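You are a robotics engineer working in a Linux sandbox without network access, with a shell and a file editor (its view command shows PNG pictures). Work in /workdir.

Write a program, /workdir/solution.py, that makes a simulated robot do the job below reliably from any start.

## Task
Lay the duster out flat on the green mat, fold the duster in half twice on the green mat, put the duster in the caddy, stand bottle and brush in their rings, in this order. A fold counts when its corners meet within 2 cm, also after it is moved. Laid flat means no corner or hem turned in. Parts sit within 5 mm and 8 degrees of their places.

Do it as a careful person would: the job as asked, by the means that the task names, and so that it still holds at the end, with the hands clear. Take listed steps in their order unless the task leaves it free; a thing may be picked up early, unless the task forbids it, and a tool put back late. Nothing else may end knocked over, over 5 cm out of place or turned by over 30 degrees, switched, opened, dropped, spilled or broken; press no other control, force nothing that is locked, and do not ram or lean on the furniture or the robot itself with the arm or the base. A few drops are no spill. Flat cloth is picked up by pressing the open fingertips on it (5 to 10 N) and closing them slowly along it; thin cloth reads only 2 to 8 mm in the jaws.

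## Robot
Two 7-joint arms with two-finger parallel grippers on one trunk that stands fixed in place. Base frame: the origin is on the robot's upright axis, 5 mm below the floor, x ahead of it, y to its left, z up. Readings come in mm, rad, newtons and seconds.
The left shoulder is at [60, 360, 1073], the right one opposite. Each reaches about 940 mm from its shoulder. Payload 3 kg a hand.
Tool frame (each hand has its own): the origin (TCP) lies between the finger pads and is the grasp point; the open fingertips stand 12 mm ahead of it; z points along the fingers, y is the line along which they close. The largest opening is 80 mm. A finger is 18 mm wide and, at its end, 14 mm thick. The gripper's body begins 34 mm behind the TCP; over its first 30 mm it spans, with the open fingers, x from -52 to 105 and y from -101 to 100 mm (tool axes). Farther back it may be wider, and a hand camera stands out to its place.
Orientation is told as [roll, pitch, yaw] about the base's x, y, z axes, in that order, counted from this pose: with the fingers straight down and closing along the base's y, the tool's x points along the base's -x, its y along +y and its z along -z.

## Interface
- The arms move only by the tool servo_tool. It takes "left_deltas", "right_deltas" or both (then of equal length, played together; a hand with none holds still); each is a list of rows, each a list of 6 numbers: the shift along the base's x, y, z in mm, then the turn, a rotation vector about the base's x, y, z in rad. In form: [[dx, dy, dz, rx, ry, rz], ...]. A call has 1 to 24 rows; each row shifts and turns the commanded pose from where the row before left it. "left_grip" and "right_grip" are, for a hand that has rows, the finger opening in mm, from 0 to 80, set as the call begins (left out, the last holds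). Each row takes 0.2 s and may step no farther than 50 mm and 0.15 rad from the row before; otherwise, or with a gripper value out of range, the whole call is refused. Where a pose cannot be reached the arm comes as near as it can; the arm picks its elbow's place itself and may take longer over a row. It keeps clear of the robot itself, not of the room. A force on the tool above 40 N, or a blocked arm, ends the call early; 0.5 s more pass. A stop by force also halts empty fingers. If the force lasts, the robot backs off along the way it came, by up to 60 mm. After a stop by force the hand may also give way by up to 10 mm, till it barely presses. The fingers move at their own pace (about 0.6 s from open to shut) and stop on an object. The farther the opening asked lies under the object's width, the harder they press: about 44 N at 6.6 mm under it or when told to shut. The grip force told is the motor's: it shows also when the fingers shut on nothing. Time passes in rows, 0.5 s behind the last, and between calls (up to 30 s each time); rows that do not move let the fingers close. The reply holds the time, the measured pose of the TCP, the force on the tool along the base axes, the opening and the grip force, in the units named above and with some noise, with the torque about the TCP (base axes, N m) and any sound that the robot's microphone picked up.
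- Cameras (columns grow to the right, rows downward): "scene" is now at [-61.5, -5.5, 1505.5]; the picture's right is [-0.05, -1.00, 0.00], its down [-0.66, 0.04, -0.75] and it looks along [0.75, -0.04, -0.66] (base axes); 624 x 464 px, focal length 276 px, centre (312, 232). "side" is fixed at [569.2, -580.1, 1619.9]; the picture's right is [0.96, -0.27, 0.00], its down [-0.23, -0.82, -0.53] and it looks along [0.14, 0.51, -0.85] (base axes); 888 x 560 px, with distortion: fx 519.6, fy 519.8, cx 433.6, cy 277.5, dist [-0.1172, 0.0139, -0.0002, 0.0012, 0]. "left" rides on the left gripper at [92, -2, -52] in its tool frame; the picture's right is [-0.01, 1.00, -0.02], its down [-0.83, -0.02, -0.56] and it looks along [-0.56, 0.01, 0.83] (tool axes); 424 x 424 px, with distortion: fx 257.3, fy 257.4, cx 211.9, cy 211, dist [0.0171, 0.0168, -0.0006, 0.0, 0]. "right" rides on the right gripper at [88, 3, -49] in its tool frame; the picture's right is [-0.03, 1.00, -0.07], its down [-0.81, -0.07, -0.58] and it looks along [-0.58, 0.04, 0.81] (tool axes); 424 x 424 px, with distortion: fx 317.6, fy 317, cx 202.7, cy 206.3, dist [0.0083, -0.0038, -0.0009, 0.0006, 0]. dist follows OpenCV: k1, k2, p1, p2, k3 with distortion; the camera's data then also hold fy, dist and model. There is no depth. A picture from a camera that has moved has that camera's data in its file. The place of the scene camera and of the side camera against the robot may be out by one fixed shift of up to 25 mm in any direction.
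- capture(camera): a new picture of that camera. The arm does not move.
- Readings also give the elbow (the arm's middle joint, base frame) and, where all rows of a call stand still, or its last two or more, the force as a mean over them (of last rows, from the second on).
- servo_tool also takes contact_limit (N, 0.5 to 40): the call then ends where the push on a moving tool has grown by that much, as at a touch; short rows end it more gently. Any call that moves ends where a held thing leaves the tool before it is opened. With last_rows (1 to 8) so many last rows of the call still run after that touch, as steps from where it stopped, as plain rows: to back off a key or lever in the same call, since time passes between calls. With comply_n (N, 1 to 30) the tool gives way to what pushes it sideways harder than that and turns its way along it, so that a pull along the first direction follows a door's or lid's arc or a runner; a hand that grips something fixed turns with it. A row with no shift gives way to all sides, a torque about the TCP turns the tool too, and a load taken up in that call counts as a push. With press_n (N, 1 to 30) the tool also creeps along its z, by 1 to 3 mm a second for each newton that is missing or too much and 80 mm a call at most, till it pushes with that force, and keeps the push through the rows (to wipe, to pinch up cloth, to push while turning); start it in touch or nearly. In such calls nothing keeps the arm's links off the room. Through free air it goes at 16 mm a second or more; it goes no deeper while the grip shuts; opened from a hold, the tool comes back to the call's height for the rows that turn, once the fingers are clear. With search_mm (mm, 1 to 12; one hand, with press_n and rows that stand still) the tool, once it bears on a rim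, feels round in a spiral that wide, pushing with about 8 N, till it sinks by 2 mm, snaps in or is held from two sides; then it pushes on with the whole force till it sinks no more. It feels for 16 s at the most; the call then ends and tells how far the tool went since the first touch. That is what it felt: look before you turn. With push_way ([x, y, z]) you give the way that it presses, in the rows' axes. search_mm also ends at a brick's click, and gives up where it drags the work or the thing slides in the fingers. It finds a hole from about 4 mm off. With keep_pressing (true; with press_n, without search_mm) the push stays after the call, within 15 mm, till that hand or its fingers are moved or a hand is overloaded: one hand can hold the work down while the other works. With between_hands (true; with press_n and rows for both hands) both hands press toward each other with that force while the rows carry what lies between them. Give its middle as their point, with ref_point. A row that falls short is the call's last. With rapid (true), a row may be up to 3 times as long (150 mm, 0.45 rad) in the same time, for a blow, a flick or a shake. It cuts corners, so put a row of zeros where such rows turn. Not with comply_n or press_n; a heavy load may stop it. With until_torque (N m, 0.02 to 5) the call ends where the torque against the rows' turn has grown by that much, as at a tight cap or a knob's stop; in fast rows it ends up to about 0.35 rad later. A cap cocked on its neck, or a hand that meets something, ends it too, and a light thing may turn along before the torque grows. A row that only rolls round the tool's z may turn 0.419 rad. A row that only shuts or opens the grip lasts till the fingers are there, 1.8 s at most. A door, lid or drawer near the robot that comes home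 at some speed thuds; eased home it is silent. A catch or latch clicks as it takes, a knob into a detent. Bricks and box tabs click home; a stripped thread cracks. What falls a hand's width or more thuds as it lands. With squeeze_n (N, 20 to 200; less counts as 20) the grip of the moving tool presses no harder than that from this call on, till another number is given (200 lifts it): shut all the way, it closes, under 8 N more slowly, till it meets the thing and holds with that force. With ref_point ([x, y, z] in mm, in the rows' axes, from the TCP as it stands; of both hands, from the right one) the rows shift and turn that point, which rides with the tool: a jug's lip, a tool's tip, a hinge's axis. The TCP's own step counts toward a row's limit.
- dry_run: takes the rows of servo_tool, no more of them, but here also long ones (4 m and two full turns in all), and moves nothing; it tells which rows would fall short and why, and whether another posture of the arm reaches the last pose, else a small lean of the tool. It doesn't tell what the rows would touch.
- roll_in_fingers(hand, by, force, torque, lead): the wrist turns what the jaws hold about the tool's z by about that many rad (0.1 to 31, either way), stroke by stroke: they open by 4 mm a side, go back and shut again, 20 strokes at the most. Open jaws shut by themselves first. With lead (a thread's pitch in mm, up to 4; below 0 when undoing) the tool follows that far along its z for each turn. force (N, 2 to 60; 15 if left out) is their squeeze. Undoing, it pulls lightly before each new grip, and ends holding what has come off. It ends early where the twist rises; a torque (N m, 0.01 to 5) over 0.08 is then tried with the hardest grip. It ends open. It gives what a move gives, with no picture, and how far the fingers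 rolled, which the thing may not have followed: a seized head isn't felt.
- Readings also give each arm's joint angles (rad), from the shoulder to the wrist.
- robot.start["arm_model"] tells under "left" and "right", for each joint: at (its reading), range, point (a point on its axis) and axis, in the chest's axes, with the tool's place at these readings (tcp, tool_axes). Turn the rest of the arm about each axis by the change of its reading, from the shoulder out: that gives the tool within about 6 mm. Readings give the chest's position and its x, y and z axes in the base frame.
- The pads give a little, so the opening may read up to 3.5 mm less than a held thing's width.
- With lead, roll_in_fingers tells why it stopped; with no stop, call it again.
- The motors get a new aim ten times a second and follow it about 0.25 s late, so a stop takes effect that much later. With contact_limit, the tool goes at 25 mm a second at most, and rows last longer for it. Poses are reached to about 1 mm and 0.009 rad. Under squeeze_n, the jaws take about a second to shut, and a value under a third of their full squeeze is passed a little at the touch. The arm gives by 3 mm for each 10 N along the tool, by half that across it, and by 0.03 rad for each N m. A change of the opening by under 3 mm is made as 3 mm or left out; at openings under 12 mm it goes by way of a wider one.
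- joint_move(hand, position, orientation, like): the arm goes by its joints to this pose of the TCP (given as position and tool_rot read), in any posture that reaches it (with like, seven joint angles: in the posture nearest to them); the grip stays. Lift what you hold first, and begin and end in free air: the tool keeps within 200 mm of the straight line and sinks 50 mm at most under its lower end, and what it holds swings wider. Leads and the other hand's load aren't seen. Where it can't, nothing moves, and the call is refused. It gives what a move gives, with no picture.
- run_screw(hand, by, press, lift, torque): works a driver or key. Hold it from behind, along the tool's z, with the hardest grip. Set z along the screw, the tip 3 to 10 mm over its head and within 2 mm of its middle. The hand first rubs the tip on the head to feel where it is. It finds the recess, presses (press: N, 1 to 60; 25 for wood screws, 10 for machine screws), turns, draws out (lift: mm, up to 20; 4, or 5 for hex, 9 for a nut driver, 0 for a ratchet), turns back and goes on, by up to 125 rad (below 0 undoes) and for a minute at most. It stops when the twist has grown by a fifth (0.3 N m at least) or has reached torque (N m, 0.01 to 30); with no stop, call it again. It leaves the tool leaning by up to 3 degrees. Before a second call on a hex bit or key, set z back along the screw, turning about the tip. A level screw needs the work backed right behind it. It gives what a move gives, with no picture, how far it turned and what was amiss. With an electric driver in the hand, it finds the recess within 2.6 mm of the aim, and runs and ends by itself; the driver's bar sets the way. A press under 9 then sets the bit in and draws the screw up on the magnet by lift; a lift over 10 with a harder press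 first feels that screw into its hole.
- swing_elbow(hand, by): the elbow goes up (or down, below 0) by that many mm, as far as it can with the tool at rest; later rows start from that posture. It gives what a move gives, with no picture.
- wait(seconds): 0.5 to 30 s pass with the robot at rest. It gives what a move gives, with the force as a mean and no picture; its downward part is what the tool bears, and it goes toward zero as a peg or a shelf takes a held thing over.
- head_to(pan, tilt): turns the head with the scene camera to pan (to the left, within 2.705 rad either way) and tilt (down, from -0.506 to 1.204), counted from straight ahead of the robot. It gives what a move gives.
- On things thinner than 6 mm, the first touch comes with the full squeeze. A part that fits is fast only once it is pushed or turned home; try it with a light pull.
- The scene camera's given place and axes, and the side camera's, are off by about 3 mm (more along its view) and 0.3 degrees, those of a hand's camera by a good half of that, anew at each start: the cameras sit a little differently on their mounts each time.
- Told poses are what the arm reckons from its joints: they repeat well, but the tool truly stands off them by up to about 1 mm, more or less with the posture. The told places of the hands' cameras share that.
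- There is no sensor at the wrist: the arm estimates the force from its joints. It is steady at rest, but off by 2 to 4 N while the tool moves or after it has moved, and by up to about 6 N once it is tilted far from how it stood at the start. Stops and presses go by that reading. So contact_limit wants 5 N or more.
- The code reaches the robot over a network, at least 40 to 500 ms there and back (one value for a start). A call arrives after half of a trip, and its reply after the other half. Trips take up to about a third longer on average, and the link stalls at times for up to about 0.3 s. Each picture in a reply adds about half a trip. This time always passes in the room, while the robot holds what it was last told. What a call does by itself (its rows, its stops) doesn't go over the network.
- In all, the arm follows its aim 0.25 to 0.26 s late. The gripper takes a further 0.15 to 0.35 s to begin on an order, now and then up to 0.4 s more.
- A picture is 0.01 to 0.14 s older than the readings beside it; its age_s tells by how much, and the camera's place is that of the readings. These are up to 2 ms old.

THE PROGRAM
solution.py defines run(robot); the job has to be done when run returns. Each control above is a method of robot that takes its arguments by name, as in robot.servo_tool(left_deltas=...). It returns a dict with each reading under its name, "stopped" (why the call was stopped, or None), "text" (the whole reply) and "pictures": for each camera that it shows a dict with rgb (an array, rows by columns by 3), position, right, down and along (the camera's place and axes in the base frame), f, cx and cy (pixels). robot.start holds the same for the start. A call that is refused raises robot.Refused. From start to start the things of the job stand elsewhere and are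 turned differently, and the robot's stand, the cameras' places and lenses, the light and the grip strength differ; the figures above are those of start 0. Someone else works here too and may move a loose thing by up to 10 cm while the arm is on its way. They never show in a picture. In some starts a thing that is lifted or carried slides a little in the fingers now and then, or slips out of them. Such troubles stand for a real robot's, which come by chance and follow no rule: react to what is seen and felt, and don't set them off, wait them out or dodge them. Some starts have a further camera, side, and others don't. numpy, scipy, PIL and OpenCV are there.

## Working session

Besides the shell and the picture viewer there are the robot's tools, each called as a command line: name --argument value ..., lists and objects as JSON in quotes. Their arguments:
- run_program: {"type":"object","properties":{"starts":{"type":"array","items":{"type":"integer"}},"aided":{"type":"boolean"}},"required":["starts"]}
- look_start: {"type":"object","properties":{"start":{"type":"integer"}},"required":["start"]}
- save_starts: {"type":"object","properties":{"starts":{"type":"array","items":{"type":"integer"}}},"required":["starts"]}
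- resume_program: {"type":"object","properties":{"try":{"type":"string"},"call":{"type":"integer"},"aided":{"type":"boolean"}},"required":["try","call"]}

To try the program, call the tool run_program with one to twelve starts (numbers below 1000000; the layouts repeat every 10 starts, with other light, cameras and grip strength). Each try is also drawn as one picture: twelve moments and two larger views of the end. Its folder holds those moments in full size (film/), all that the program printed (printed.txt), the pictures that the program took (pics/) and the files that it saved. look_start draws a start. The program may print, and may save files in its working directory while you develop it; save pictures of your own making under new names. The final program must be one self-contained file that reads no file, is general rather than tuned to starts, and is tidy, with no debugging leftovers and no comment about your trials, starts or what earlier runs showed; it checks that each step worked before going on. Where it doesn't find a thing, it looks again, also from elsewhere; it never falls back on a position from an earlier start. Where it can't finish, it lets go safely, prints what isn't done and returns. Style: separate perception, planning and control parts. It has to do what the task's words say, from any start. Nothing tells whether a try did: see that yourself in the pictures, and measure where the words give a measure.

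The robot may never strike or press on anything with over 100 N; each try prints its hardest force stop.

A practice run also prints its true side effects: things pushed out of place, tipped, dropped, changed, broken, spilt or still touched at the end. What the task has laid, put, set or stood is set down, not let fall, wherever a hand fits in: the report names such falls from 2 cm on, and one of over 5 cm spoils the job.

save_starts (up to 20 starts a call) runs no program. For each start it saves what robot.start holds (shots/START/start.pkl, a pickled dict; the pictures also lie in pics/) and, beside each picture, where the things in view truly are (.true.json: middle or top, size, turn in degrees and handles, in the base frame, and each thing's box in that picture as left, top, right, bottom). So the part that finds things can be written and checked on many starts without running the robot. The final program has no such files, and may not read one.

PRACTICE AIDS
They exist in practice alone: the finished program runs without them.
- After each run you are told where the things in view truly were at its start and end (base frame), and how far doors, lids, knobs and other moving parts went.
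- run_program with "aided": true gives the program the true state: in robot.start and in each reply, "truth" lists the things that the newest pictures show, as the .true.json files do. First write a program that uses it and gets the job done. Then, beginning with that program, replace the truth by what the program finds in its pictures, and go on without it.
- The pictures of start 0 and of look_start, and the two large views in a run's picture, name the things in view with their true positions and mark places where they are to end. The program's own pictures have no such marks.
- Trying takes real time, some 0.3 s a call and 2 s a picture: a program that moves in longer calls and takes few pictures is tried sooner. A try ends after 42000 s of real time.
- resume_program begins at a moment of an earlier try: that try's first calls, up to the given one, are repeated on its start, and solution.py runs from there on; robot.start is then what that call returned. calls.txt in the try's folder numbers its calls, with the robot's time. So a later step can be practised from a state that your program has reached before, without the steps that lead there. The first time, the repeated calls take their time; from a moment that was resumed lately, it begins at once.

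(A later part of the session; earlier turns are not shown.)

```bash
cd /workdir; sed -n 1,72p solution.py; echo ...; sed -n 1305,1590p solution.py
```

```text
"""Spread a duster on the mat, fold it twice, stow it in the caddy and stand bottle and brush in their rings.

Lengths are in mm and angles in rad. Once the table has been surveyed, everything is reckoned in the work
frame: origin in the middle of the mat, x away from the table's near edge, y to the left, z up.
"""
from collections import namedtuple
from contextlib import suppress
from functools import partial
from itertools import cycle, product

import cv2
import numpy as np
from scipy.ndimage import map_coordinates
from scipy.optimize import least_squares
from scipy.spatial.distance import cdist
from scipy.spatial.transform import Rotation

HANDS = ("left", "right")
SIDE = {"left": 1.0, "right": -1.0}
AHEAD, LEFT, UP = np.eye(3)
FINGERS_DOWN = np.diag([-1.0, 1.0, -1.0])
FINGERTIP = 12.0
WIDE_OPEN = 80.0

USUAL_TABLE_HEIGHT = 750.0
GRID_PITCH = 20.0
DUSTER_SIDE = 319.0
LAYER = 4.0
DROOP = 5.0
CADDY_HALF = np.array([144.5, 105.0])
CADDY_TAPER = 2.5
CADDY_RIM = 35.0
CADDY_FLOOR = 4.0
BAY_OFFSET = 40.0
RING_HEIGHT = 40.0
RING_OFFSET = np.array([103.0, 50.0])

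Pose = namedtuple("Pose", "point axes")
Place = namedtuple("Place", "centre yaw")
Ring = namedtuple("Ring", "centre radius")
Caddy = namedtuple("Caddy", "centre yaw bay rings")
Table = namedtuple("Table", "edge mat_half")
Box = namedtuple("Box", "centre yaw half rounding top")
Tip = namedtuple("Tip", "point inward angle")
Plan = namedtuple("Plan", "hand poses postures score")
Pair = namedtuple("Pair", "plans score")
Rescue = namedtuple("Rescue", "plan height score")
Stance = namedtuple("Stance", "foot head axis")
# A round part: its profile as (height, radius), the spans of height that have its colour (the top first) or are
# finely streaked, the height of its head, the other heights at which it can be gripped, and how the hand may roll.
Part = namedtuple("Part", "name colour profile coloured streaked head grips rolls")

BOTTLE = Part("bottle", "blue",
              ((0, 0), (0, 24.5), (98, 24.5), (108, 20), (116, 11), (119, 11), (120, 12.3), (142, 13.5), (142, 0)),
              ((120, 142), (27, 47)), (), 132.0, (82.0, 58.0, 34.0), (0.0,))
BRUSH = Part("brush", "wood",
             ((0, 0), (0, 20), (30, 21), (46, 21), (54, 11), (68, 11), (78, 16.5), (89, 16), (95, 9), (96, 0)),
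             ((30, 95),), ((1, 29),), 82.0, (38.0, 14.0), (0.0, -0.3, 0.3))
PARTS = (BOTTLE, BRUSH)


class Failure(Exception):
    """The job cannot be finished."""


class Setback(Failure):
    """A step did not go as planned, and may be tried again."""


# ----------------------------------------------------------------------------------------------------------------
# Geometry
# ----------------------------------------------------------------------------------------------------------------
...
FREE_HEIGHT = 260.0
SHEET_INSET = 35.0
STRIP_INSET = 58.0
# A hem is laid aside by its lap, as the layers shift against each other in the bends that follow. It follows the far
# corner by its gains, as a corner that lies off also tells how much of the hem is in the jaws.
SHEET_LAPS, SHEET_GAINS = {"left": (-4.0, -5.8), "right": (4.0, -5.8)}, np.array([1.4, 0.95])
STRIP_LAP, STRIP_GAINS = (12.6, 4.7), np.array([2.0, 0.72])
SLANTS = ((0.0, 0.0), (0.0, 0.35), (-0.35, 0.0), (0.0, -0.35))
LOW_SLANTS, STEEP_SLANTS = (1.9, 1.6, 1.3, 1.0), (0.8, 1.1, 1.5)
BASE_FRAME = Frame((0.0, 0.0, USUAL_TABLE_HEIGHT), 0.0)


class Job:
    """The steps of the task, each of which looks, acts and checks."""

    def __init__(self, robot):
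        self.rig = Rig(robot, BASE_FRAME)
        self.planner = Planner(self.rig.arms(), 0.0)
        self.table = self.caddy = self.duster = self.quad = None
        self.resting, self.spots, self.tints = set(), {}, {}
        self.survey_slants = cycle(((0.25, -0.3), (0.1, -0.45), (0.4, -0.15)))

    # Getting about

    def approach(self, plan, grip=WIDE_OPEN, alone=True, stage=0):
        """Takes a hand to that stage of its plan."""
        rig, hand, goal, posture = self.rig, plan.hand, plan.poses[stage], plan.postures[stage]
        for other in HANDS:
            if alone and other != hand:
                self.park(other)
        self.resting.discard(hand)
        way = self.planner.transit(hand, rig.angles(hand), goal, posture)
        if rig.glide({hand: way}, step=49, swing=0.149, grip=grip):
            raise Setback(f"the {hand} hand was held up on its way")
        if not rig.arrived(hand, goal) or np.abs(rig.angles(hand) - posture).max() > 1.2:
            aloft = raised(goal, max(0.0, FREE_HEIGHT - goal.point[2]))
            rig.rise([hand], max(0.0, FREE_HEIGHT - rig.pose(hand).point[2]))
            with suppress(Setback):
                rig.take_posture(hand, aloft, posture)
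            rig.move({hand: [aloft, goal]})

    def park(self, hand):
        if hand not in self.resting:
            self.approach(self.planner.rest(hand), alone=False)
            self.resting.add(hand)

    def view(self, hand, target, half, slant=(0.0, 0.0), height=0.0):
        self.approach(self.planner.lookout(hand, self.rig.camera(hand), at(target, height), half, slant))
        return self.rig.look(hand)

    def scan(self, name, colour, centre, half, height, least_area):
        """Roughly where the head camera sees the thing of that colour."""
        for hand in HANDS:
            self.park(hand)
        for pan, tilt in ((0.0, 0.75), (0.5, 0.75), (-0.5, 0.75), (0.0, 0.45)):
            self.rig.turn_head(pan, tilt)
            spot = spot_patch(self.rig.look("scene"), colour, centre, np.array(half), height, least_area)
            if spot is not None:
                return spot
        raise Setback(f"the {name} was not found")

    def let_go(self):
        """Sets down whatever the hands hold, opens them and lifts them clear."""
        rig = self.rig
        for hand in sorted(set(HANDS) - self.resting):
            with suppress(Setback):
                if rig.holds(hand):
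                    goal = rig.pose(hand)
                    while goal.point[2] > 34 and self.planner.clearance(goal, rig.opening(hand)) > 10:
                        goal = raised(goal, -4)
                    rig.lower(hand, goal)
                rig.pause([hand], 3, grip=min(WIDE_OPEN, rig.opening(hand) + 36))
                rig.rise([hand], np.clip(200 - rig.pose(hand).point[2], 30, 90), step=12)

    def persist(self, step, tries):
        """Tries the step until it works."""
        for remaining in reversed(range(tries)):
            try:
                return step()
            except Setback as setback:
                self.let_go()
                if not remaining:
                    raise setback

    # Survey

    def survey(self):
        """Finds the mat, which gives the work frame, the table's edge and the caddy."""
        rig = self.rig
        self.settle(BASE_FRAME, 0.0)
        near = self.scan("mat", "green", (750, 0), (400, 900), 0.0, 30000)
        views = [self.view("right", near - (20, 0), 290, (0.0, slant)) for slant in next(self.survey_slants)]
        rig.whites["right"] = views[0].white
        height = mat_height(views, near)
        frame, half = self.mat_frame(views, near, height)
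        self.settle(frame, -half[0] - 30)
        frame, half = self.mat_frame(views, np.zeros(2), self.feel_mat())
        edges = [find_table_edge(View(view.picture, frame, view.white), half) for view in views]
        edges = [edge for edge in edges if edge is not None]
        if not edges or np.ptp(edges) > 14:
            raise Setback("the table's edge was not found")
        self.settle(frame, np.mean(edges))
        self.table = Table(np.mean(edges), half)
        self.locate_caddy()

    def mat_frame(self, views, near, height):
        """The frame in the middle of the mat, and the mat's half sizes."""
        frame = self.rig.frame
        found = find_mat([View(view.picture, frame, view.white) for view in views], near, height)
        if found is None:
            raise Setback("the mat was not found")
        mat, half = found
        return Frame(frame.to_base(at(mat.centre, height)), frame.yaw + mat.yaw), half

    def feel_mat(self):
        """The mat's height, by a touch that is firm and long enough to tell from the noise of the force."""
        plan = self.planner.choose("right", self.planner.strokes("right", [np.array([-110, 20])], [0], [(0, 0)]))
        self.approach(plan, grip=36)
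        self.rig.press_down({"right": raised(plan.poses[1], -30)}, 62, 10)
        self.rig.pause(["right"], 16, press_n=10, push_way=DOWN)
        height = self.rig.pose("right").point[2] - FINGERTIP
        self.rig.rise(["right"], 90)
        return height

    def settle(self, frame, edge):
        self.rig.use_frame(frame)
        self.planner = Planner(self.rig.arms(), edge)

    def locate_caddy(self):
        near = self.scan("caddy", "yellow", (0, 300), (210, 500), 20.0, 20000)
        for slant in SLANTS:
            view = self.view("left", near, 230, slant)
            self.rig.whites["left"] = view.white
            caddy = find_caddy(view, near, self.caddy)
            if caddy:
                self.caddy = caddy
                return self.planner.note_caddy(caddy)
        raise Setback("the caddy was not found")

    def around_caddy(self):
        offsets = ((20, 190), (0, 0), (120, 330), (-80, 330), (260, 120), (0, -250), (20, 500), (260, -120))
        return list(self.caddy.centre + offsets)

    def locate_parts(self):
        """Looks all around the caddy for the parts that have not been seen yet."""
        for near in self.around_caddy():
            missing = [part for part in PARTS if part not in self.spots]
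            if not missing:
                return
            with suppress(Setback):
                view = self.view("left", near, 250)
                for part in missing:
                    spot = find_part(view, part, near, 220.0, self.caddy)
                    if spot is not None:
                        self.tints[part] = part_tint(view, part, spot)
                        self.note_part(part, spot)

    def see_part(self, part, ring):
        """How the part stands or lies now. Looks where it was last, then all around the caddy."""
        self.locate_parts()
        places = [self.spots[part]] + self.around_caddy() if part in self.spots else []
        for certainty, near in product((0.33, 0.12), places):
            for _ in range(3):
                views = []
                for slant in (0.5, 0.0, -0.5):
                    with suppress(Setback):
                        views.append(self.view("left", near, 190, (0.0, slant), 50.0))
                search = (15.0, 0.0) if length(near - ring) < 8 else (260.0, certainty)
                stance = find_stance(views, part, self.tints[part], near, *search)
                if stance is None:
                    break
                self.note_part(part, (stance.foot + stance.head)[:2] / 2)
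                if length(self.spots[part] - near) < 70:
                    return stance
                near = self.spots[part]
        raise Failure(f"the {part.name} was not found")

    def note_part(self, part, spot):
        self.spots[part] = spot
        self.planner.note_part(part, spot)

    def lane(self):
        """The y along which the duster is folded: on the mat and clear of the caddy."""
        caddy_side = rectangle(self.caddy, CADDY_HALF)[:, 1].min()
        return min(DUSTER_SIDE / 2 + 16 - self.table.mat_half[1], caddy_side - DUSTER_SIDE / 2 - 25)

    # The duster

    def locate_duster(self):
        self.duster = self.scan("duster", "red", (0, -50), (200, 430), 15.0, 6000)

    def see_duster(self, half, height, slants=((0.0, 0.0),)):
        """The duster's outline, from a look that is aimed at its middle."""
        for extra in SLANTS:
            aim = self.duster
            views = [register(self.view("right", aim, half, np.add(slant, extra)), self.table, aim, half + 60.0)
                     for slant in slants]
            outline = find_duster(views, self.table, aim, half + 60.0, height)
            if caddy_strayed(views[0], self.caddy):
                self.locate_caddy()
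            if outline is None:
                self.locate_duster()
                continue
            self.duster = middle(outline)
            if length(self.duster - aim) < 75:
                return outline
        raise Setback("the duster was not found")

    def see_quad(self, half, ply, yaw=0.0):
        self.quad = Quad(self.see_duster(half, ply.height), yaw)
        return self.quad

    def check_fold(self, ply):
        """Makes sure that the cloth on the mat has about the size that it should have."""
        self.duster = np.array([-90.0, self.lane()])
        sides = self.see_quad(ply.half.max() + 45, ply).sides
        if np.abs(sides.reshape(2, 2).mean(axis=0) - 2 * ply.half).max() > 30:
            raise Failure("the fold came out crooked")

    def stroke(self, plans, opening, above, force, step):
        rig = self.rig
        for plan in plans:
            self.approach(plan, grip=opening, alone=plan is plans[0])
        rig.press_down({plan.hand: plan.poses[1] for plan in plans}, above, force)
        paths = {plan.hand: [raised(pose, rig.pose(plan.hand).point[2] - plan.poses[1].point[2])
                             for pose in plan.poses[2:]] for plan in plans}
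        rig.glide(paths, step=step, swing=0.1, press_n=force, push_way=DOWN)
        rig.rise(paths, 80)

    def tug(self, plan):
        self.stroke([plan], 0.0, 14, 7, 12)

    def pluck(self, plan):
        """Lifts the cloth close to a corner, so that a tuck under it falls open."""
        rig, hand = self.rig, plan.hand
        self.approach(plan, grip=56)
        rig.press_down({hand: plan.poses[1]}, 14, 7)
        rig.pause([hand], 6, grip=0, press_n=7, push_way=DOWN)
        rig.glide({hand: [raised(plan.poses[1], 95)]}, step=12)
        rig.glide({hand: [raised(plan.poses[2], 16)]}, step=12)
        rig.pause([hand], 2, grip=40)
        rig.rise([hand], 70)

    def slide_pack(self, start, goal):
        self.stroke([self.planner.shift_pack(start, goal)], WIDE_OPEN, 30, 5, 8)
        self.duster = goal.centre

    def draw_out(self):
        """Draws the heap on to the mat by the corner that sticks out towards it."""
        self.locate_duster()
        tips = find_tips(self.see_duster(170, LAYER, ((0.0, 0.0), (0.0, 0.9))))
        if not tips:
            raise Setback("no corner of the duster shows")
        tip = max(tips, key=lambda tip: tip.point[1] - 0.2 * tip.point[0] - 30 * tip.angle)
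        tip = tip._replace(inward=unit(tip.inward + 0.6 * unit(self.duster - tip.point)))
        goal = np.array([100.0, self.lane() + DUSTER_SIDE / 2 + 15])
        self.tug(self.planner.tug(tip, goal, unit((-0.6, -1)), [TIP_INSET]))
        self.duster = np.array([30.0, self.lane() - 30])

    def spread(self):
        """Tugs at the corners until the duster lies flat, and slides it on to the mat."""
        leeway, tugs = -3.0, 0
        for count in range(36):
            quad = self.see_quad(250, SHEET)
            if lies_flat(quad, self.table, min(0.03 + 0.002 * count, 0.07)):
                if (np.abs(quad.corners) - self.table.mat_half).max() < leeway:
                    return
                leeway, tugs = leeway + 4, 0
                with suppress(Setback):
                    pair = self.planner.shift_sheet(quad, Place(np.array([-6.0, self.lane()]), 0.0))
                    self.stroke(pair.plans, 0.0, 10, 6, 8)
                    continue
            corners = four_tips(quad.outline)
            corners = np.where(length(corners - quad.corners)[:, None] < 20, quad.corners, corners)
            targets = rectangle(self.planner.spread_place(self.lane()), DUSTER_SIDE / 2)
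            tugs += 1
            if tugs % 7:
                self.tug(self.planner.next_tug(corners, targets))
            else:
                missing = shortfalls(corners, targets).sum(axis=1) + 2 * quad.bluntness
                self.pluck(self.planner.pluck(corner_tip(corners, missing.argmax())))
        raise Setback("the duster does not come flat")

    def scoop(self, plans, ply):
        """Takes the overhanging hem into the jaws."""
        rig, hands = self.rig, [plan.hand for plan in plans]
```

```bash
cd /workdir; sed -n 1588,1841p solution.py; echo; grep -n "#" solution.py | cut -c1-150
```

```text
    def scoop(self, plans, ply):
        """Takes the overhanging hem into the jaws."""
        rig, hands = self.rig, [plan.hand for plan in plans]
        for plan in plans:
            self.approach(plan, alone=plan is plans[0])
        rig.move({plan.hand: plan.poses[1:SCOOP_POSES - 1] for plan in plans}, step=20)
        rig.move({plan.hand: [plan.poses[SCOOP_POSES - 1]] for plan in plans}, step=10)
        rig.pause(hands, 2, grip=0)
        if min(map(rig.opening, hands)) < ply.thickness:
            rig.pause(hands, 3, grip=WIDE_OPEN)
            rig.move({plan.hand: plan.poses[SCOOP_POSES - 2::-1] for plan in plans}, step=12)
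            raise Setback("the jaws missed the hem")

    def lay_hem(self, plans, shifts, ply):
        """Takes the hem along the rest of its arc, shifted, and lets it go."""
        rig, hands = self.rig, [plan.hand for plan in plans]
        paths = {plan.hand: shifted_plan(plan, at(shift)).poses[-2:] for plan, shift in zip(plans, shifts)}
        rig.move(paths, step=12)
        rig.pause(hands, 2, grip=ply.release)
        rig.rise(hands, 70, step=12)

    def corner_miss(self, hand, expected, height, by_grid=True):
        """How far from the expected place the hand's camera sees the far corner on its side. Zero if it is hidden."""
        view = self.rig.look(hand)
        if by_grid:
            register(view, self.table, expected, 100.0)
        corner = find_corner(view, self.table, expected, SIDE[hand], height)
        return corner - expected

    def tauten(self, plans):
        """Draws the held hem taut, and returns the plans with the hands that far apart."""
        rig, outward = self.rig, {hand: SIDE[hand] * LEFT for hand in HANDS}
        rig.glide({hand: [shifted(rig.aims[hand], 14 * outward[hand])] for hand in HANDS}, step=1.5, contact_limit=5)
        gain = np.mean([(rig.aims[plan.hand].point - plan.poses[0].point) @ outward[plan.hand] for plan in plans])
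        return [shifted_plan(plan, (gain - 2.5) * outward[plan.hand]) for plan in plans]

    def haul_to_edge(self, grips):
        """Draws the flat duster's near hem over the table's edge, far enough at each hand's y.

        Returns how far to the left of the hands the hem then lies.
        """
        edge = self.table.edge
        goals = np.array([(edge - SHEET.overhang, grips[hand] + SIDE[hand] * SHEET_INSET) for hand in HANDS])
        quad = self.see_quad(250, SHEET)
        corners = np.array([(min(x + 1, near_hem(quad.outline, y - 20 * SIDE[hand])), y)
                            for hand, (x, y) in zip(HANDS, quad.corners[[0, 3]])])
        for _ in range(3):
            self.stroke(self.planner.haul(corners, goals).plans, 0.0, 10, 6, 12)
            self.duster = np.array([edge + 75, goals[:, 1].mean()])
            outline = self.see_duster(220, SHEET.height)
            corners = np.array([(near_hem(outline, grips[hand]), side_hem(outline, edge + 5, SIDE[hand]))
                                for hand in HANDS])
            if np.abs(corners - goals).max() < 12:
                break
        return (corners - goals)[:, 1].mean().clip(-12, 12)

    def fold_once(self):
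        """Both hands take the near hem over to the far one."""
        lane = self.lane()
        grips = {hand: lane + SIDE[hand] * (DUSTER_SIDE / 2 - SHEET_INSET) for hand in HANDS}
        plans = self.planner.fold_sheet(grips, DUSTER_SIDE / 2 + 8 - self.table.mat_half[0]).plans
        offset = self.haul_to_edge(grips)
        plans, lane = [shifted_plan(plan, offset * LEFT) for plan in plans], lane + offset
        self.scoop(plans, SHEET)
        plans = self.tauten(plans)
        self.rig.move({plan.hand: plan.poses[SCOOP_POSES:-2] for plan in plans}, step=18)
        far = plans[0].poses[-3].point[0] - SHEET.path[-3][0]
        misses = np.array([self.corner_miss(plan.hand, np.array([far, lane + SIDE[plan.hand] * DUSTER_SIDE / 2]), LAYER)
                           for plan in plans])
        misses[:, 1] = misses[:, 1].mean()
        self.lay_hem(plans, SHEET_GAINS * misses + [SHEET_LAPS[plan.hand] for plan in plans], SHEET)
        self.check_fold(STRIP)

    def bring_to_edge(self, angle, ply):
        """Turns the folded cloth to that angle and slides it over the edge. Returns it as it then lies."""
        quad = self.see_quad(length(ply.half) + 30, ply, self.quad.yaw)
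        centre, reach = quad.centre, np.abs(towards(angle)) @ ply.half
        goal = np.array([self.table.edge - ply.overhang + reach, self.lane()])
        for _ in range(4):
            self.slide_pack(Place(centre, quad.yaw), Place(goal, angle + 0.05 * (angle - quad.yaw)))
            quad = self.see_quad(reach + 55, ply, angle)
            centre = overhanging_centre(quad, ply.half)
            if abs(centre[0] - goal[0]) < 5 and abs(quad.yaw - angle) < 0.05:
                break
        if abs(centre[0] - goal[0]) > 14:
            raise Setback("the folded duster does not slide to the table's edge")
        return quad

    def fold_twice(self):
        """The right hand takes the near end of the strip over to the far one, which the left hand watches.

        A low look tells the x of the far corner best, and a steep one its y.
        """
        self.locate_parts()
        quad = self.bring_to_edge(np.pi / 2, STRIP)
        y = side_hem(quad.outline, self.table.edge + 18, SIDE["left"]) - STRIP_INSET
        drift = 0.5 * (y - quad.centre[1])
        far = np.array([DUSTER_SIDE / 2 + 7 - self.table.mat_half[0], y + drift])
        plan = self.planner.choose("right", self.planner.folds(y, far, STRIP), STRIP.release)
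        expected = far + (0, STRIP_INSET)
        low, steep = (self.planner.watch("left", self.rig.camera("left"), expected, plan, slants)
                      for slants in (LOW_SLANTS, STEEP_SLANTS))
        self.scoop([plan], STRIP)
        self.rig.move({plan.hand: plan.poses[SCOOP_POSES:-2]}, step=18)
        self.approach(steep, alone=False)
        miss = self.corner_miss("left", expected, STRIP.height)
        self.approach(low, alone=False)
        miss[0] = self.corner_miss("left", expected, LAYER, by_grid=False)[0]
        self.lay_hem([plan], [STRIP_GAINS * miss + STRIP_LAP], STRIP)
        self.check_fold(STACK)

    def stow(self):
        """Carries the stack by its loose corners and lays it in the caddy's bay."""
        rig = self.rig
        y = self.bring_to_edge(0.75 * np.pi, STACK).corners[1, 1]
        self.locate_caddy()
        self.park("left")
        sighted = fit_caddy(rig.look("scene"), self.caddy.centre)
        self.locate_parts()
        bay = Place(self.caddy.bay, wrap(self.caddy.yaw, np.pi / 2))
        plan = best_plan(lambda hand: self.planner.stow(hand, y, bay), HANDS)
        hand, over = plan.hand, SCOOP_POSES + len(HOIST)
        self.scoop([plan], STACK)
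        rig.move({hand: plan.poses[SCOOP_POSES:over + 1]}, step=20, swing=0.1)
        rig.move({hand: self.follow_caddy(hand, plan.poses[over:], sighted)}, step=11)
        rig.pause([hand], 3, grip=STACK.release)
        rig.rise([hand], 80, step=12)
        self.check_bay()

    def follow_caddy(self, hand, poses, sighted):
        """The poses, moved along with the caddy if the head camera no longer sees it where it was sighted."""
        known = self.caddy
        now = fit_caddy(self.rig.look("scene"), known.centre)
        if not (sighted and now) or length(now.centre - sighted.centre) < 12:
            return poses
        self.caddy = moved_caddy(known, now.centre - sighted.centre, wrap(now.yaw - sighted.yaw, np.pi))
        self.planner.note_caddy(self.caddy)
        poses = [carried_over(pose, known, self.caddy) for pose in poses]
        return self.planner.choose(hand, [(0, poses)], STACK.release).poses

    def check_bay(self):
        bay, yaw = self.caddy.bay, self.caddy.yaw
        for slant in SLANTS:
            view = self.view("left", bay, 170, slant)
            outline = find_duster([view], self.table, bay, 170.0, STACK.height + CADDY_FLOOR)
            if outline is not None and np.abs(spin(middle(outline) - bay, -yaw)).max() < 32:
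                return
        raise Failure("the duster does not lie in the bay")

    # Bottle and brush

    def grip_part(self, hand, part, width):
        self.rig.pause([hand], 2, grip=0)
        if abs(self.rig.opening(hand) - width) > 8:
            raise Setback(f"the fingers missed the {part.name}")

    def carry_part(self, hand, part, poses):
        """Takes the part along the poses, and keeps in mind where it was last held."""
        try:
            self.rig.move({hand: poses}, step=20, swing=0.1)
        finally:
            self.note_part(part, self.rig.pose(hand).point[:2])
        if self.rig.opening(hand) < 15:
            raise Setback(f"the {part.name} slipped out of the fingers")

    def leave_part(self, hand, clear):
        self.rig.pause([hand], 2, grip=min(WIDE_OPEN, self.rig.opening(hand) + 32))
        self.rig.move({hand: [clear]}, step=15)

    def set_aside(self, part, stance, tried):
        """Picks the part up from where it has fallen and sets it down on a free spot."""
        plan, height, _ = self.planner.with_things(**{part.name: []}).rescue(part, stance, tried)
        rig, hand, width = self.rig, plan.hand, girth(part, height)
        tried.append(height)
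        self.approach(plan, grip=width + FALLEN_PLAY)
        rig.glide({hand: [plan.poses[1]]}, step=4, contact_limit=9)
        self.grip_part(hand, part, width)
        self.carry_part(hand, part, plan.poses[2:-2])
        rig.lower(hand, raised(plan.poses[-2], -8))
        self.leave_part(hand, plan.poses[-1])
        tried.clear()

    def sight_ring(self, plan, ring):
        """How far from its known place the hand sees the ring, from where the plan ends."""
        self.approach(plan, stage=-1)
        seen, clarity = find_ring(Chart(self.rig.look(plan.hand), ring, 60.0, RING_HEIGHT, cell=0.5), ring)
        if clarity < 0.18:
            raise Setback("the ring is not where it was seen")
        return at(seen.centre - ring)

    def sight_part(self, plan, part):
        """How far from its known place the hand sees the standing part, from where the plan begins."""
        self.approach(plan)
        spot = find_part(self.rig.look(plan.hand), part, self.spots[part], 14.0)
        if spot is None or length(spot - self.spots[part]) > 14:
            raise Setback(f"the {part.name} is not where it was seen")
        return at(spot - self.spots[part])

    def put_in_ring(self, part, ring):
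        """Carries the standing part to its ring and stands it there, or else puts it back."""
        rig, planner = self.rig, self.planner.with_things(**{part.name: []})
        plan = best_plan(lambda hand: planner.stand(hand, part, self.spots[part], ring), HANDS, 2.2)
        hand, ring_miss, part_miss = plan.hand, self.sight_ring(plan, ring), self.sight_part(plan, part)
        before, grip, *way = (shifted(pose, part_miss) for pose in plan.poses[:3])
        *onward, seat, clear = (shifted(pose, ring_miss) for pose in plan.poses[3:])
        rig.move({hand: [before, grip]}, step=15, grip=PART_OPENING)
        self.grip_part(hand, part, girth(part, part.head))
        self.carry_part(hand, part, way + onward)
        if rig.insert(hand, seat) or not rig.holds(hand):
            return self.leave_part(hand, clear)
        self.carry_part(hand, part, (way + onward)[::-1])
        rig.lower(hand, grip)
        self.leave_part(hand, before)
        raise Setback(f"the {part.name} did not go into its ring")

    def stand_part(self, part):
        """Looks at the part and does what is needed next, until it is seen standing in its ring."""
        tried = []
        for count in range(20):
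            self.locate_caddy()
            ring = self.caddy.rings[PARTS.index(part)].centre
            stance = self.see_part(part, ring)
            if length(stance.head - at(ring, CADDY_FLOOR + part.head)) < 15:
                return self.note_part(part, ring)
            try:
                if stands_free(stance, self.caddy) and count % 4 < 3:
                    self.put_in_ring(part, ring)
                else:
                    self.set_aside(part, stance, tried)
            except Setback:
                self.let_go()
        raise Failure(f"the {part.name} could not be got into its ring")


def run(robot):
    job = Job(robot)
    tasks = [
        ("lay the duster out flat", [job.survey, job.draw_out, job.spread], 3),
        ("fold it twice", [job.fold_once, job.fold_twice], 3),
        ("put it in the caddy", [job.stow], 3),
    ] + [(f"stand the {part.name} in its ring", [partial(job.stand_part, part)], 3) for part in PARTS]
    try:
        while tasks:
            _, steps, tries = tasks[0]
            for step in steps:
                job.persist(step, tries)
            tasks.pop(0)
    except Failure as failure:
        print(f"Not done, as {failure}: {', '.join(name for name, _, _ in tasks)}.")
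    finally:
        job.let_go()
        for hand in HANDS:
            with suppress(Setback):
                job.park(hand)

49:# A round part: its profile as (height, radius), the spans of height that have its colour (the top first) or are
50:# finely streaked, the height of its head, the other heights at which it can be gripped, and how the hand may roll.
70:# ----------------------------------------------------------------------------------------------------------------
71:# Geometry
72:# ----------------------------------------------------------------------------------------------------------------
175:# ----------------------------------------------------------------------------------------------------------------
176:# Perception
177:# ----------------------------------------------------------------------------------------------------------------
636:# ----------------------------------------------------------------------------------------------------------------
637:# Planning
638:# ----------------------------------------------------------------------------------------------------------------
654:# Paths as (x, z) or (x, z, dip of the jaws), x counted from the table's edge, the far hem or the bay's middle.
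661:# Cloth of one, two and four layers, with its half sizes, and how it is taken: it overhangs the table, the jaws come
662:# in at the height under, read at least thickness when shut, follow the path and open to release.
1158:# ----------------------------------------------------------------------------------------------------------------
1159:# Control
1160:# ----------------------------------------------------------------------------------------------------------------
1301:# ----------------------------------------------------------------------------------------------------------------
1302:# The job
1303:# ----------------------------------------------------------------------------------------------------------------
1308:# A hem is laid aside by its lap, as the layers shift against each other in the bends that follow. It follows the far
1309:# corner by its gains, as a corner that lies off also tells how much of the hem is in the jaws.
1327:    # Getting about
1389:    # Survey
1491:    # The duster
1737:    # Bottle and brush
```

```bash
cd /workdir; for d in runs/075_*; do echo "$d: $(grep head_to $d/calls.txt | awk '{printf "%s(%ds) ", $1, $2}') | joint_move $(grep -c joint_move $d/calls.txt) | end $(tail -1 $d/calls.txt)"; done; cat dev/mp.py; for d in runs/075_*; do echo "$d $(ls $d/pics | grep scene.png | tr '\n' ' ')"; done; awk '{print $4,$5,$6,$7}' runs/075_*/calls.txt | sort | uniq -c
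```

```text
runs/075_start240: 3(5s) 18(36s) 24(45s) 181(413s) 201(460s) 224(514s) 235(535s) 257(583s)  | joint_move 0 | end 269 602.1 s servo_tool
runs/075_start241: 3(6s) 17(35s) 23(44s) 171(390s) 191(438s) 212(483s) 223(504s) 244(550s)  | joint_move 0 | end 256 570.8 s servo_tool
runs/075_start242: 3(4s) 17(31s) 23(40s) 187(398s) 207(445s) 229(493s) 241(518s) 263(574s)  | joint_move 0 | end 278 612.9 s servo_tool
runs/075_start243: 3(4s) 17(33s) 23(48s) 230(516s) 251(583s) 273(640s) 284(666s) 305(720s) 328(783s)  | joint_move 0 | end 342 819.9 s servo_tool
runs/075_start244: 3(6s) 17(38s) 23(50s) 161(389s) 181(442s) 204(497s) 228(560s) 239(583s) 262(640s)  | joint_move 0 | end 275 666.9 s servo_tool
runs/075_start245: 3(6s) 17(36s) 23(50s) 202(499s) 222(554s) 244(606s) 255(629s) 276(682s)  | joint_move 0 | end 289 713.2 s servo_tool
runs/075_start246: 3(5s) 17(37s) 23(48s) 153(362s) 173(413s) 195(464s) 206(487s) 228(541s)  | joint_move 0 | end 240 562.9 s servo_tool
runs/075_start247: 3(5s) 17(32s) 23(41s) 280(589s) 300(637s) 322(683s) 333(702s) 354(748s)  | joint_move 0 | end 366 766.7 s servo_tool
runs/075_start248: 3(6s) 18(45s) 24(57s) 144(369s) 164(425s) 187(491s) 198(517s) 219(575s)  | joint_move 0 | end 231 602.6 s servo_tool
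runs/075_start249: 3(5s) 17(33s) 23(48s) 151(363s) 171(421s) 193(474s) 205(503s) 229(566s)  | joint_move 0 | end 242 596.3 s servo_tool
import sys,glob,os
from PIL import Image,ImageDraw
d=glob.glob(f'/workdir/runs/{sys.argv[1]}')[0]+'/pics/'; a,b=int(sys.argv[2]),int(sys.argv[3]); s=int(sys.argv[4]) if len(sys.argv)>4 else 300
N=[n for n in sorted(os.listdir(d)) if n.endswith('.png') and 'scene' not in n and 'side' not in n and a<=int(n[:3])<=b]
c=1500//s; W=Image.new('RGB',(c*s,s*((len(N)+c-1)//c)))
for i,n in enumerate(N):
    m=Image.open(d+n).convert('RGB').resize((s,s)); ImageDraw.Draw(m).text((3,3),n[:-4],fill=(255,255,0)); W.paste(m,(s*(i%c),s*(i//c)))
W.save('/workdir/tmp/a.png'); print(len(N))
runs/075_start240 000_scene.png 005_scene.png 024_scene.png 031_scene.png 219_scene.png 223_scene.png 230_scene.png 239_scene.png 264_scene.png 275_scene.png 298_scene.png 
runs/075_start241 000_scene.png 005_scene.png 023_scene.png 030_scene.png 208_scene.png 212_scene.png 220_scene.png 229_scene.png 251_scene.png 262_scene.png 284_scene.png 
runs/075_start242 000_scene.png 004_scene.png 022_scene.png 029_scene.png 225_scene.png 229_scene.png 236_scene.png 245_scene.png 268_scene.png 280_scene.png 303_scene.png 
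runs/075_start243 000_scene.png 004_scene.png 022_scene.png 030_scene.png 273_scene.png 277_scene.png 284_scene.png 295_scene.png 318_scene.png 329_scene.png 351_scene.png 375_scene.png 
runs/075_start244 000_scene.png 005_scene.png 024_scene.png 032_scene.png 200_scene.png 204_scene.png 212_scene.png 221_scene.png 245_scene.png 271_scene.png 282_scene.png 306_scene.png 
runs/075_start245 000_scene.png 005_scene.png 023_scene.png 031_scene.png 244_scene.png 248_scene.png 255_scene.png 264_scene.png 287_scene.png 298_scene.png 320_scene.png 
runs/075_start246 000_scene.png 005_scene.png 024_scene.png 031_scene.png 188_scene.png 192_scene.png 200_scene.png 209_scene.png 233_scene.png 244_scene.png 268_scene.png 
runs/075_start247 000_scene.png 005_scene.png 023_scene.png 030_scene.png 325_scene.png 329_scene.png 336_scene.png 345_scene.png 368_scene.png 379_scene.png 401_scene.png 
runs/075_start248 000_scene.png 005_scene.png 026_scene.png 034_scene.png 180_scene.png 184_scene.png 192_scene.png 202_scene.png 227_scene.png 238_scene.png 261_scene.png 
runs/075_start249 000_scene.png 005_scene.png 023_scene.png 031_scene.png 188_scene.png 192_scene.png 200_scene.png 210_scene.png 234_scene.png 247_scene.png 273_scene.png 
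    635 capture   
     82 head_to   
   2071 servo_tool   
```

```bash
cd /workdir; python dev/mp.py 075_start243 329 390 214; cp tmp/a.png tmp/a243.png; python dev/mp.py 075_start244 221 281 214; cp tmp/a.png tmp/a244.png; sed -n 284,330p runs/075_start243/calls.txt | awk '{printf "%s:%s%s ", $1,$2,substr($4,1,1)}'; echo; echo; sed -n 181,230p runs/075_start244/calls.txt | awk '{printf "%s:%s%s ", $1,$2,substr($4,1,1)}'
```

```text
16
16
284:666.1h 285:666.5c 286:672.5s 287:673.0c 288:677.5s 289:677.9c 290:680.2s 291:680.5c 292:686.5s 293:687.0c 294:695.1s 295:700.3s 296:700.7c 297:703.5s 298:703.9c 299:707.3s 300:709.0s 301:710.6s 302:712.7s 303:714.5s 304:719.3s 305:720.7h 306:721.1c 307:726.7s 308:727.2c 309:731.0s 310:731.4c 311:734.5s 312:734.9c 313:740.9s 314:742.6s 315:743.0c 316:749.9s 317:754.4s 318:754.8c 319:757.5s 320:758.0c 321:760.6s 322:762.6s 323:767.9s 324:773.1s 325:774.8s 326:777.3s 327:782.0s 328:783.4h 329:783.8c 330:788.6s 

181:442.9h 182:443.2c 183:448.4s 184:448.6c 185:452.1s 186:452.4c 187:455.0s 188:455.2c 189:461.0s 190:463.0s 191:463.3c 192:473.4s 193:478.5s 194:478.8c 195:480.5s 196:480.8c 197:483.4s 198:485.1s 199:486.5s 200:488.3s 201:489.7s 202:495.3s 203:496.6s 204:497.9h 205:498.1c 206:504.0s 207:504.2c 208:506.9s 209:507.2c 210:510.0s 211:510.3c 212:516.2s 213:518.1s 214:518.4c 215:528.6s 216:533.5s 217:533.8c 218:535.6s 219:535.9c 220:538.4s 221:540.2s 222:543.4s 223:548.1s 224:550.5s 225:552.7s 226:558.3s 227:559.5s 228:560.8h 229:561.0c 230:566.1s 
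```

View /workdir/tmp/a243.png

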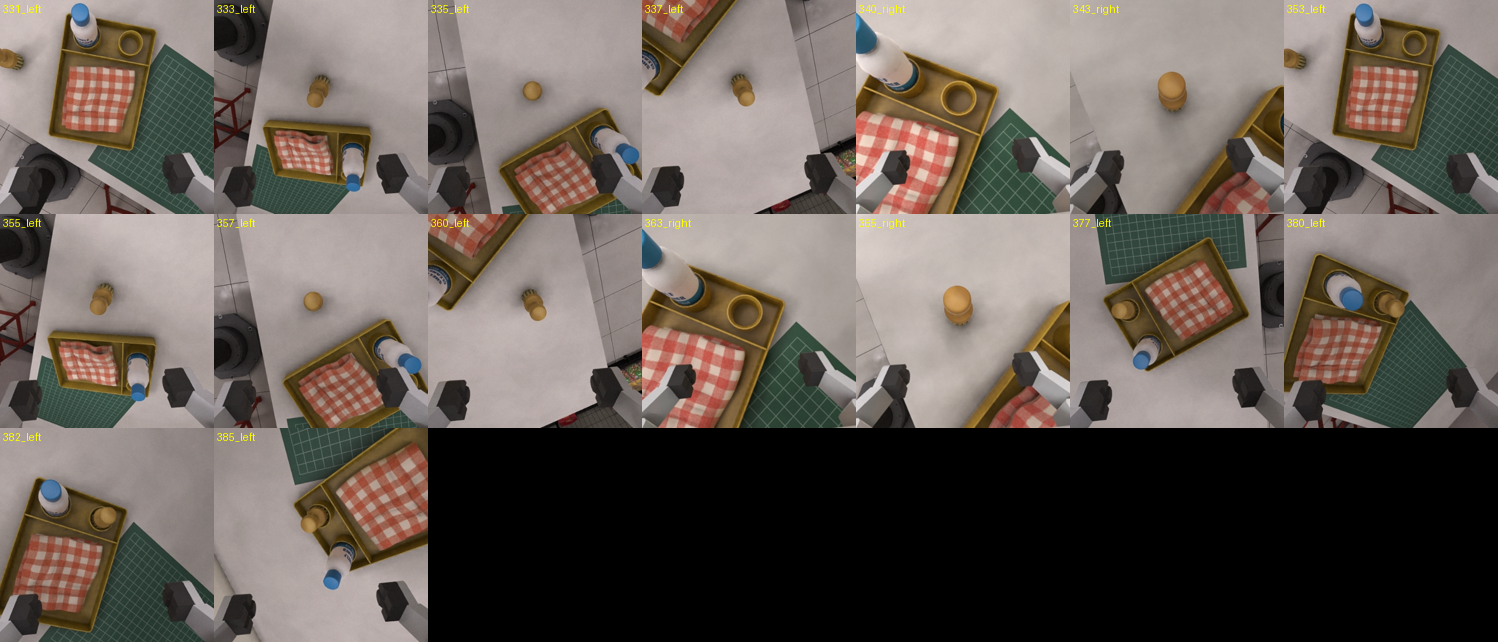

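View /workdir/tmp/a244.png

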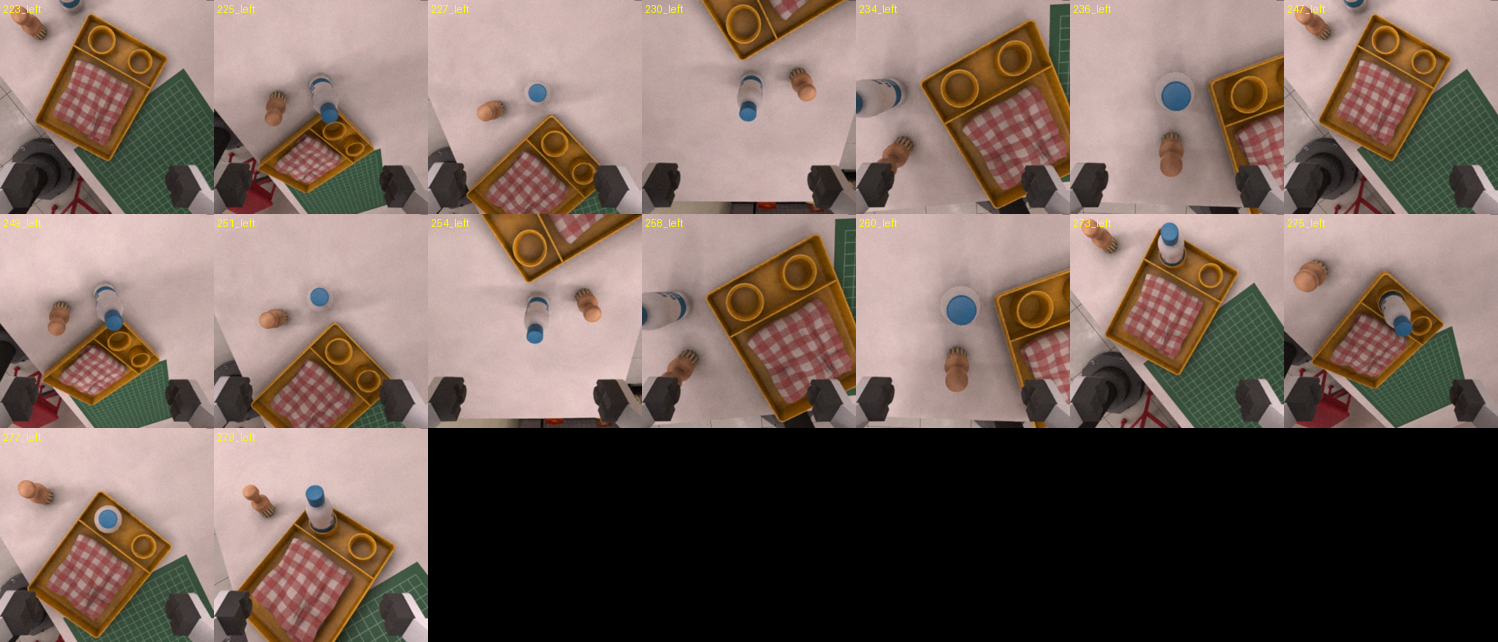

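```bash
cd /workdir; cat > tmp/stages.py <<'E'
import os,sys
from PIL import Image,ImageDraw
s=190; W=Image.new('RGB',(8*s,5*s))
for k,st in enumerate(range(240,250)):
    d=f'runs/075_start{st}/pics/'
    A=[n for n in sorted(os.listdir(d)) if n.endswith('.png') and 'side' not in n and int(n[:3])>0]
    sc=[i for i,n in enumerate(A) if 'scene' in n]
    N=A[sc[2]+1:sc[3]]
    i=next(i for i,n in enumerate(N[:-1]) if 'left' in n and 'right' in N[i+1] and int(N[i+1][:3])-int(n[:3])==1)
    j=max(i for i,n in enumerate(N) if 'left' in n)
    picks=[N[i-2],N[i+2],N[j+1],A[sc[6]-1]]
    for c,n in enumerate(picks):
        m=Image.open(d+n).convert('RGB').crop((32,12,392,372)).resize((s,s),Image.LANCZOS); ImageDraw.Draw(m).text((3,3),f'{st} {n[:-4]}',fill=(255,255,0)); W.paste(m,(s*(c+4*(k%2)),s*(k//2)))
W.save('tmp/a.png')
E
python tmp/stages.py
```

```text
Traceback (most recent call last):
  File "/workdir/tmp/stages.py", line 9, in <module>
    i=next(i for i,n in enumerate(N[:-1]) if 'left' in n and 'right' in N[i+1] and int(N[i+1][:3])-int(n[:3])==1)
StopIteration
```

View /workdir/tmp/a.png

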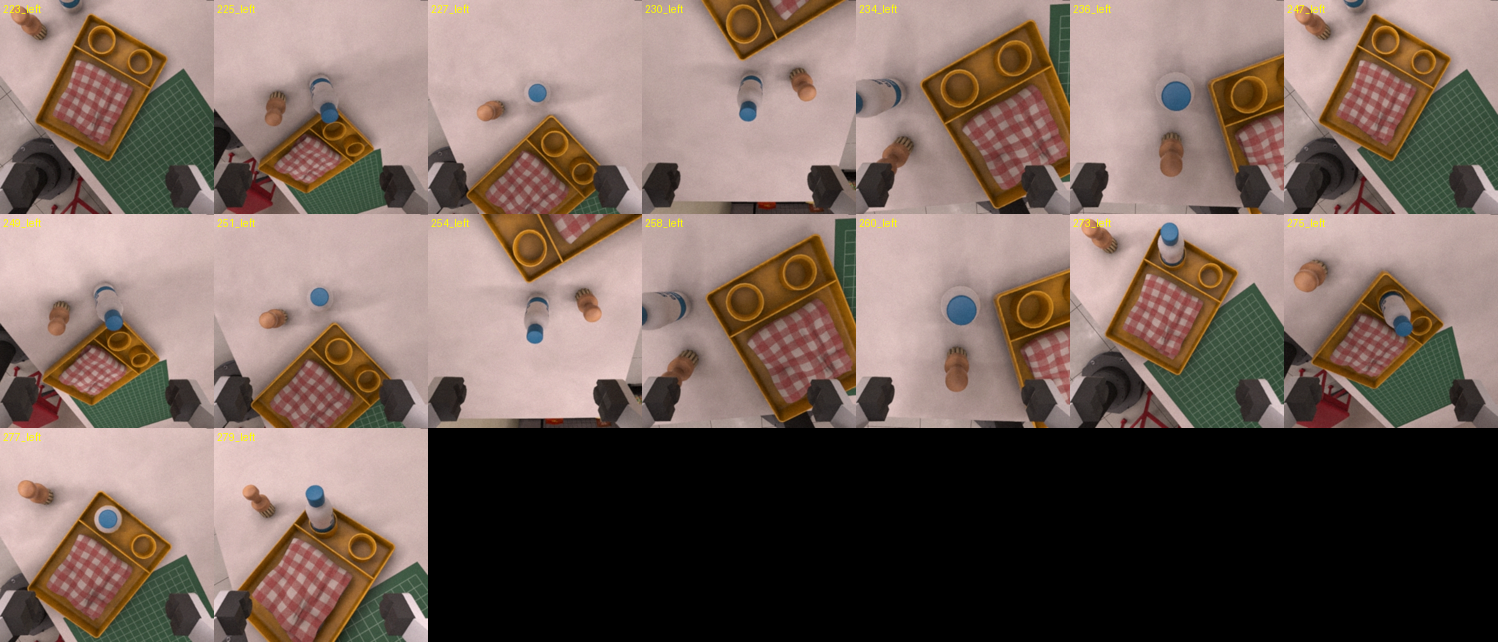

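```bash
cd /workdir; sed -i "s/i=next(i for i,n in enumerate(N\[:-1\]) if .*/i=next(i for i,n in enumerate(N[:-1]) if int(N[i+1][:3])-int(n[:3])==1)/" tmp/stages.py; python tmp/stages.py && echo ok
```

```text
ok
```

View /workdir/tmp/a.png

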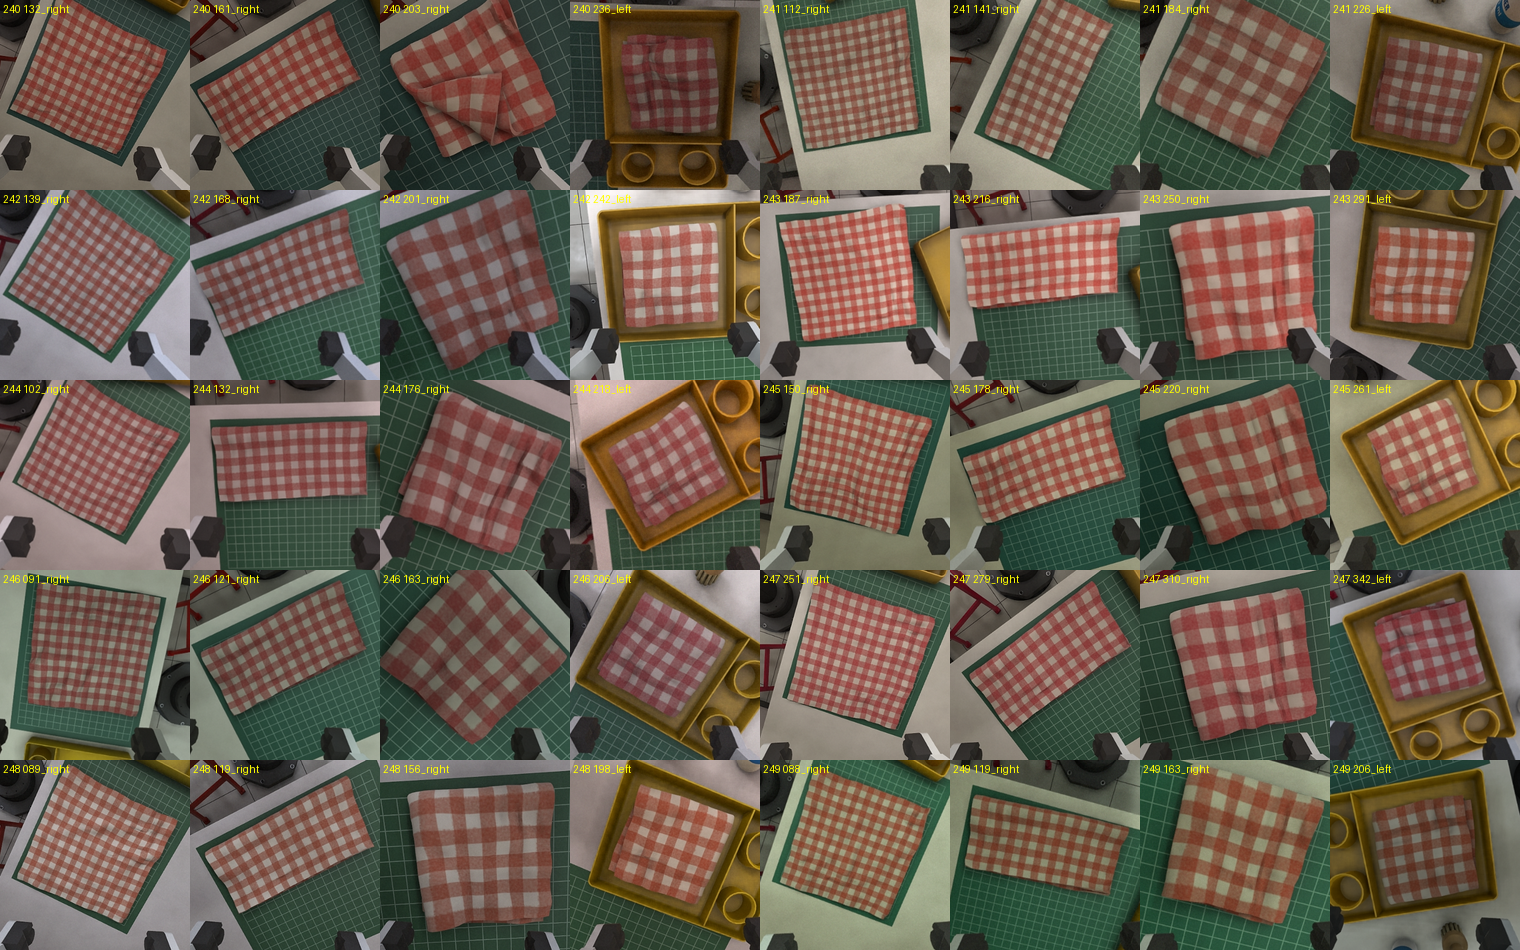

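```bash
cd /workdir; python dev/mp.py 075_start240 155 237 300; sed -n 125,200p runs/075_start240/calls.txt | awk '{printf "%s:%s%s ", $1,$2,substr($4,1,1)}'
```

```text
12
125:277.3c 126:280.8s 127:282.1s 128:283.9s 129:288.4s 130:293.0s 131:293.1c 132:296.3s 133:300.0s 134:300.1c 135:303.9s 136:307.8s 137:307.9c 138:311.1s 139:312.3s 140:315.8s 141:317.0s 142:321.2s 143:322.4s 144:326.9s 145:326.9c 146:331.4s 147:332.6s 148:336.0s 149:337.2s 150:338.4s 151:339.6s 152:344.0s 153:344.1c 154:350.8s 155:353.4s 156:354.8s 157:356.4s 158:360.5s 159:365.7s 160:365.8c 161:370.1s 162:370.2c 163:373.6s 164:375.2s 165:377.0s 166:380.6s 167:385.7s 168:385.8c 169:386.9s 170:387.0c 171:389.2s 172:390.4s 173:393.1s 174:394.3s 175:399.8s 176:402.0s 177:403.2s 178:407.9s 179:408.0c 180:411.9s 181:413.0h 182:413.1c 183:416.9s 184:417.0c 185:420.9s 186:421.0c 187:426.9s 188:429.4s 189:430.6s 190:433.4s 191:438.8s 192:441.8s 193:441.9c 194:447.5s 195:449.3s 196:450.9s 197:452.9s 198:455.5s 199:455.6c 200:459.1s 
```

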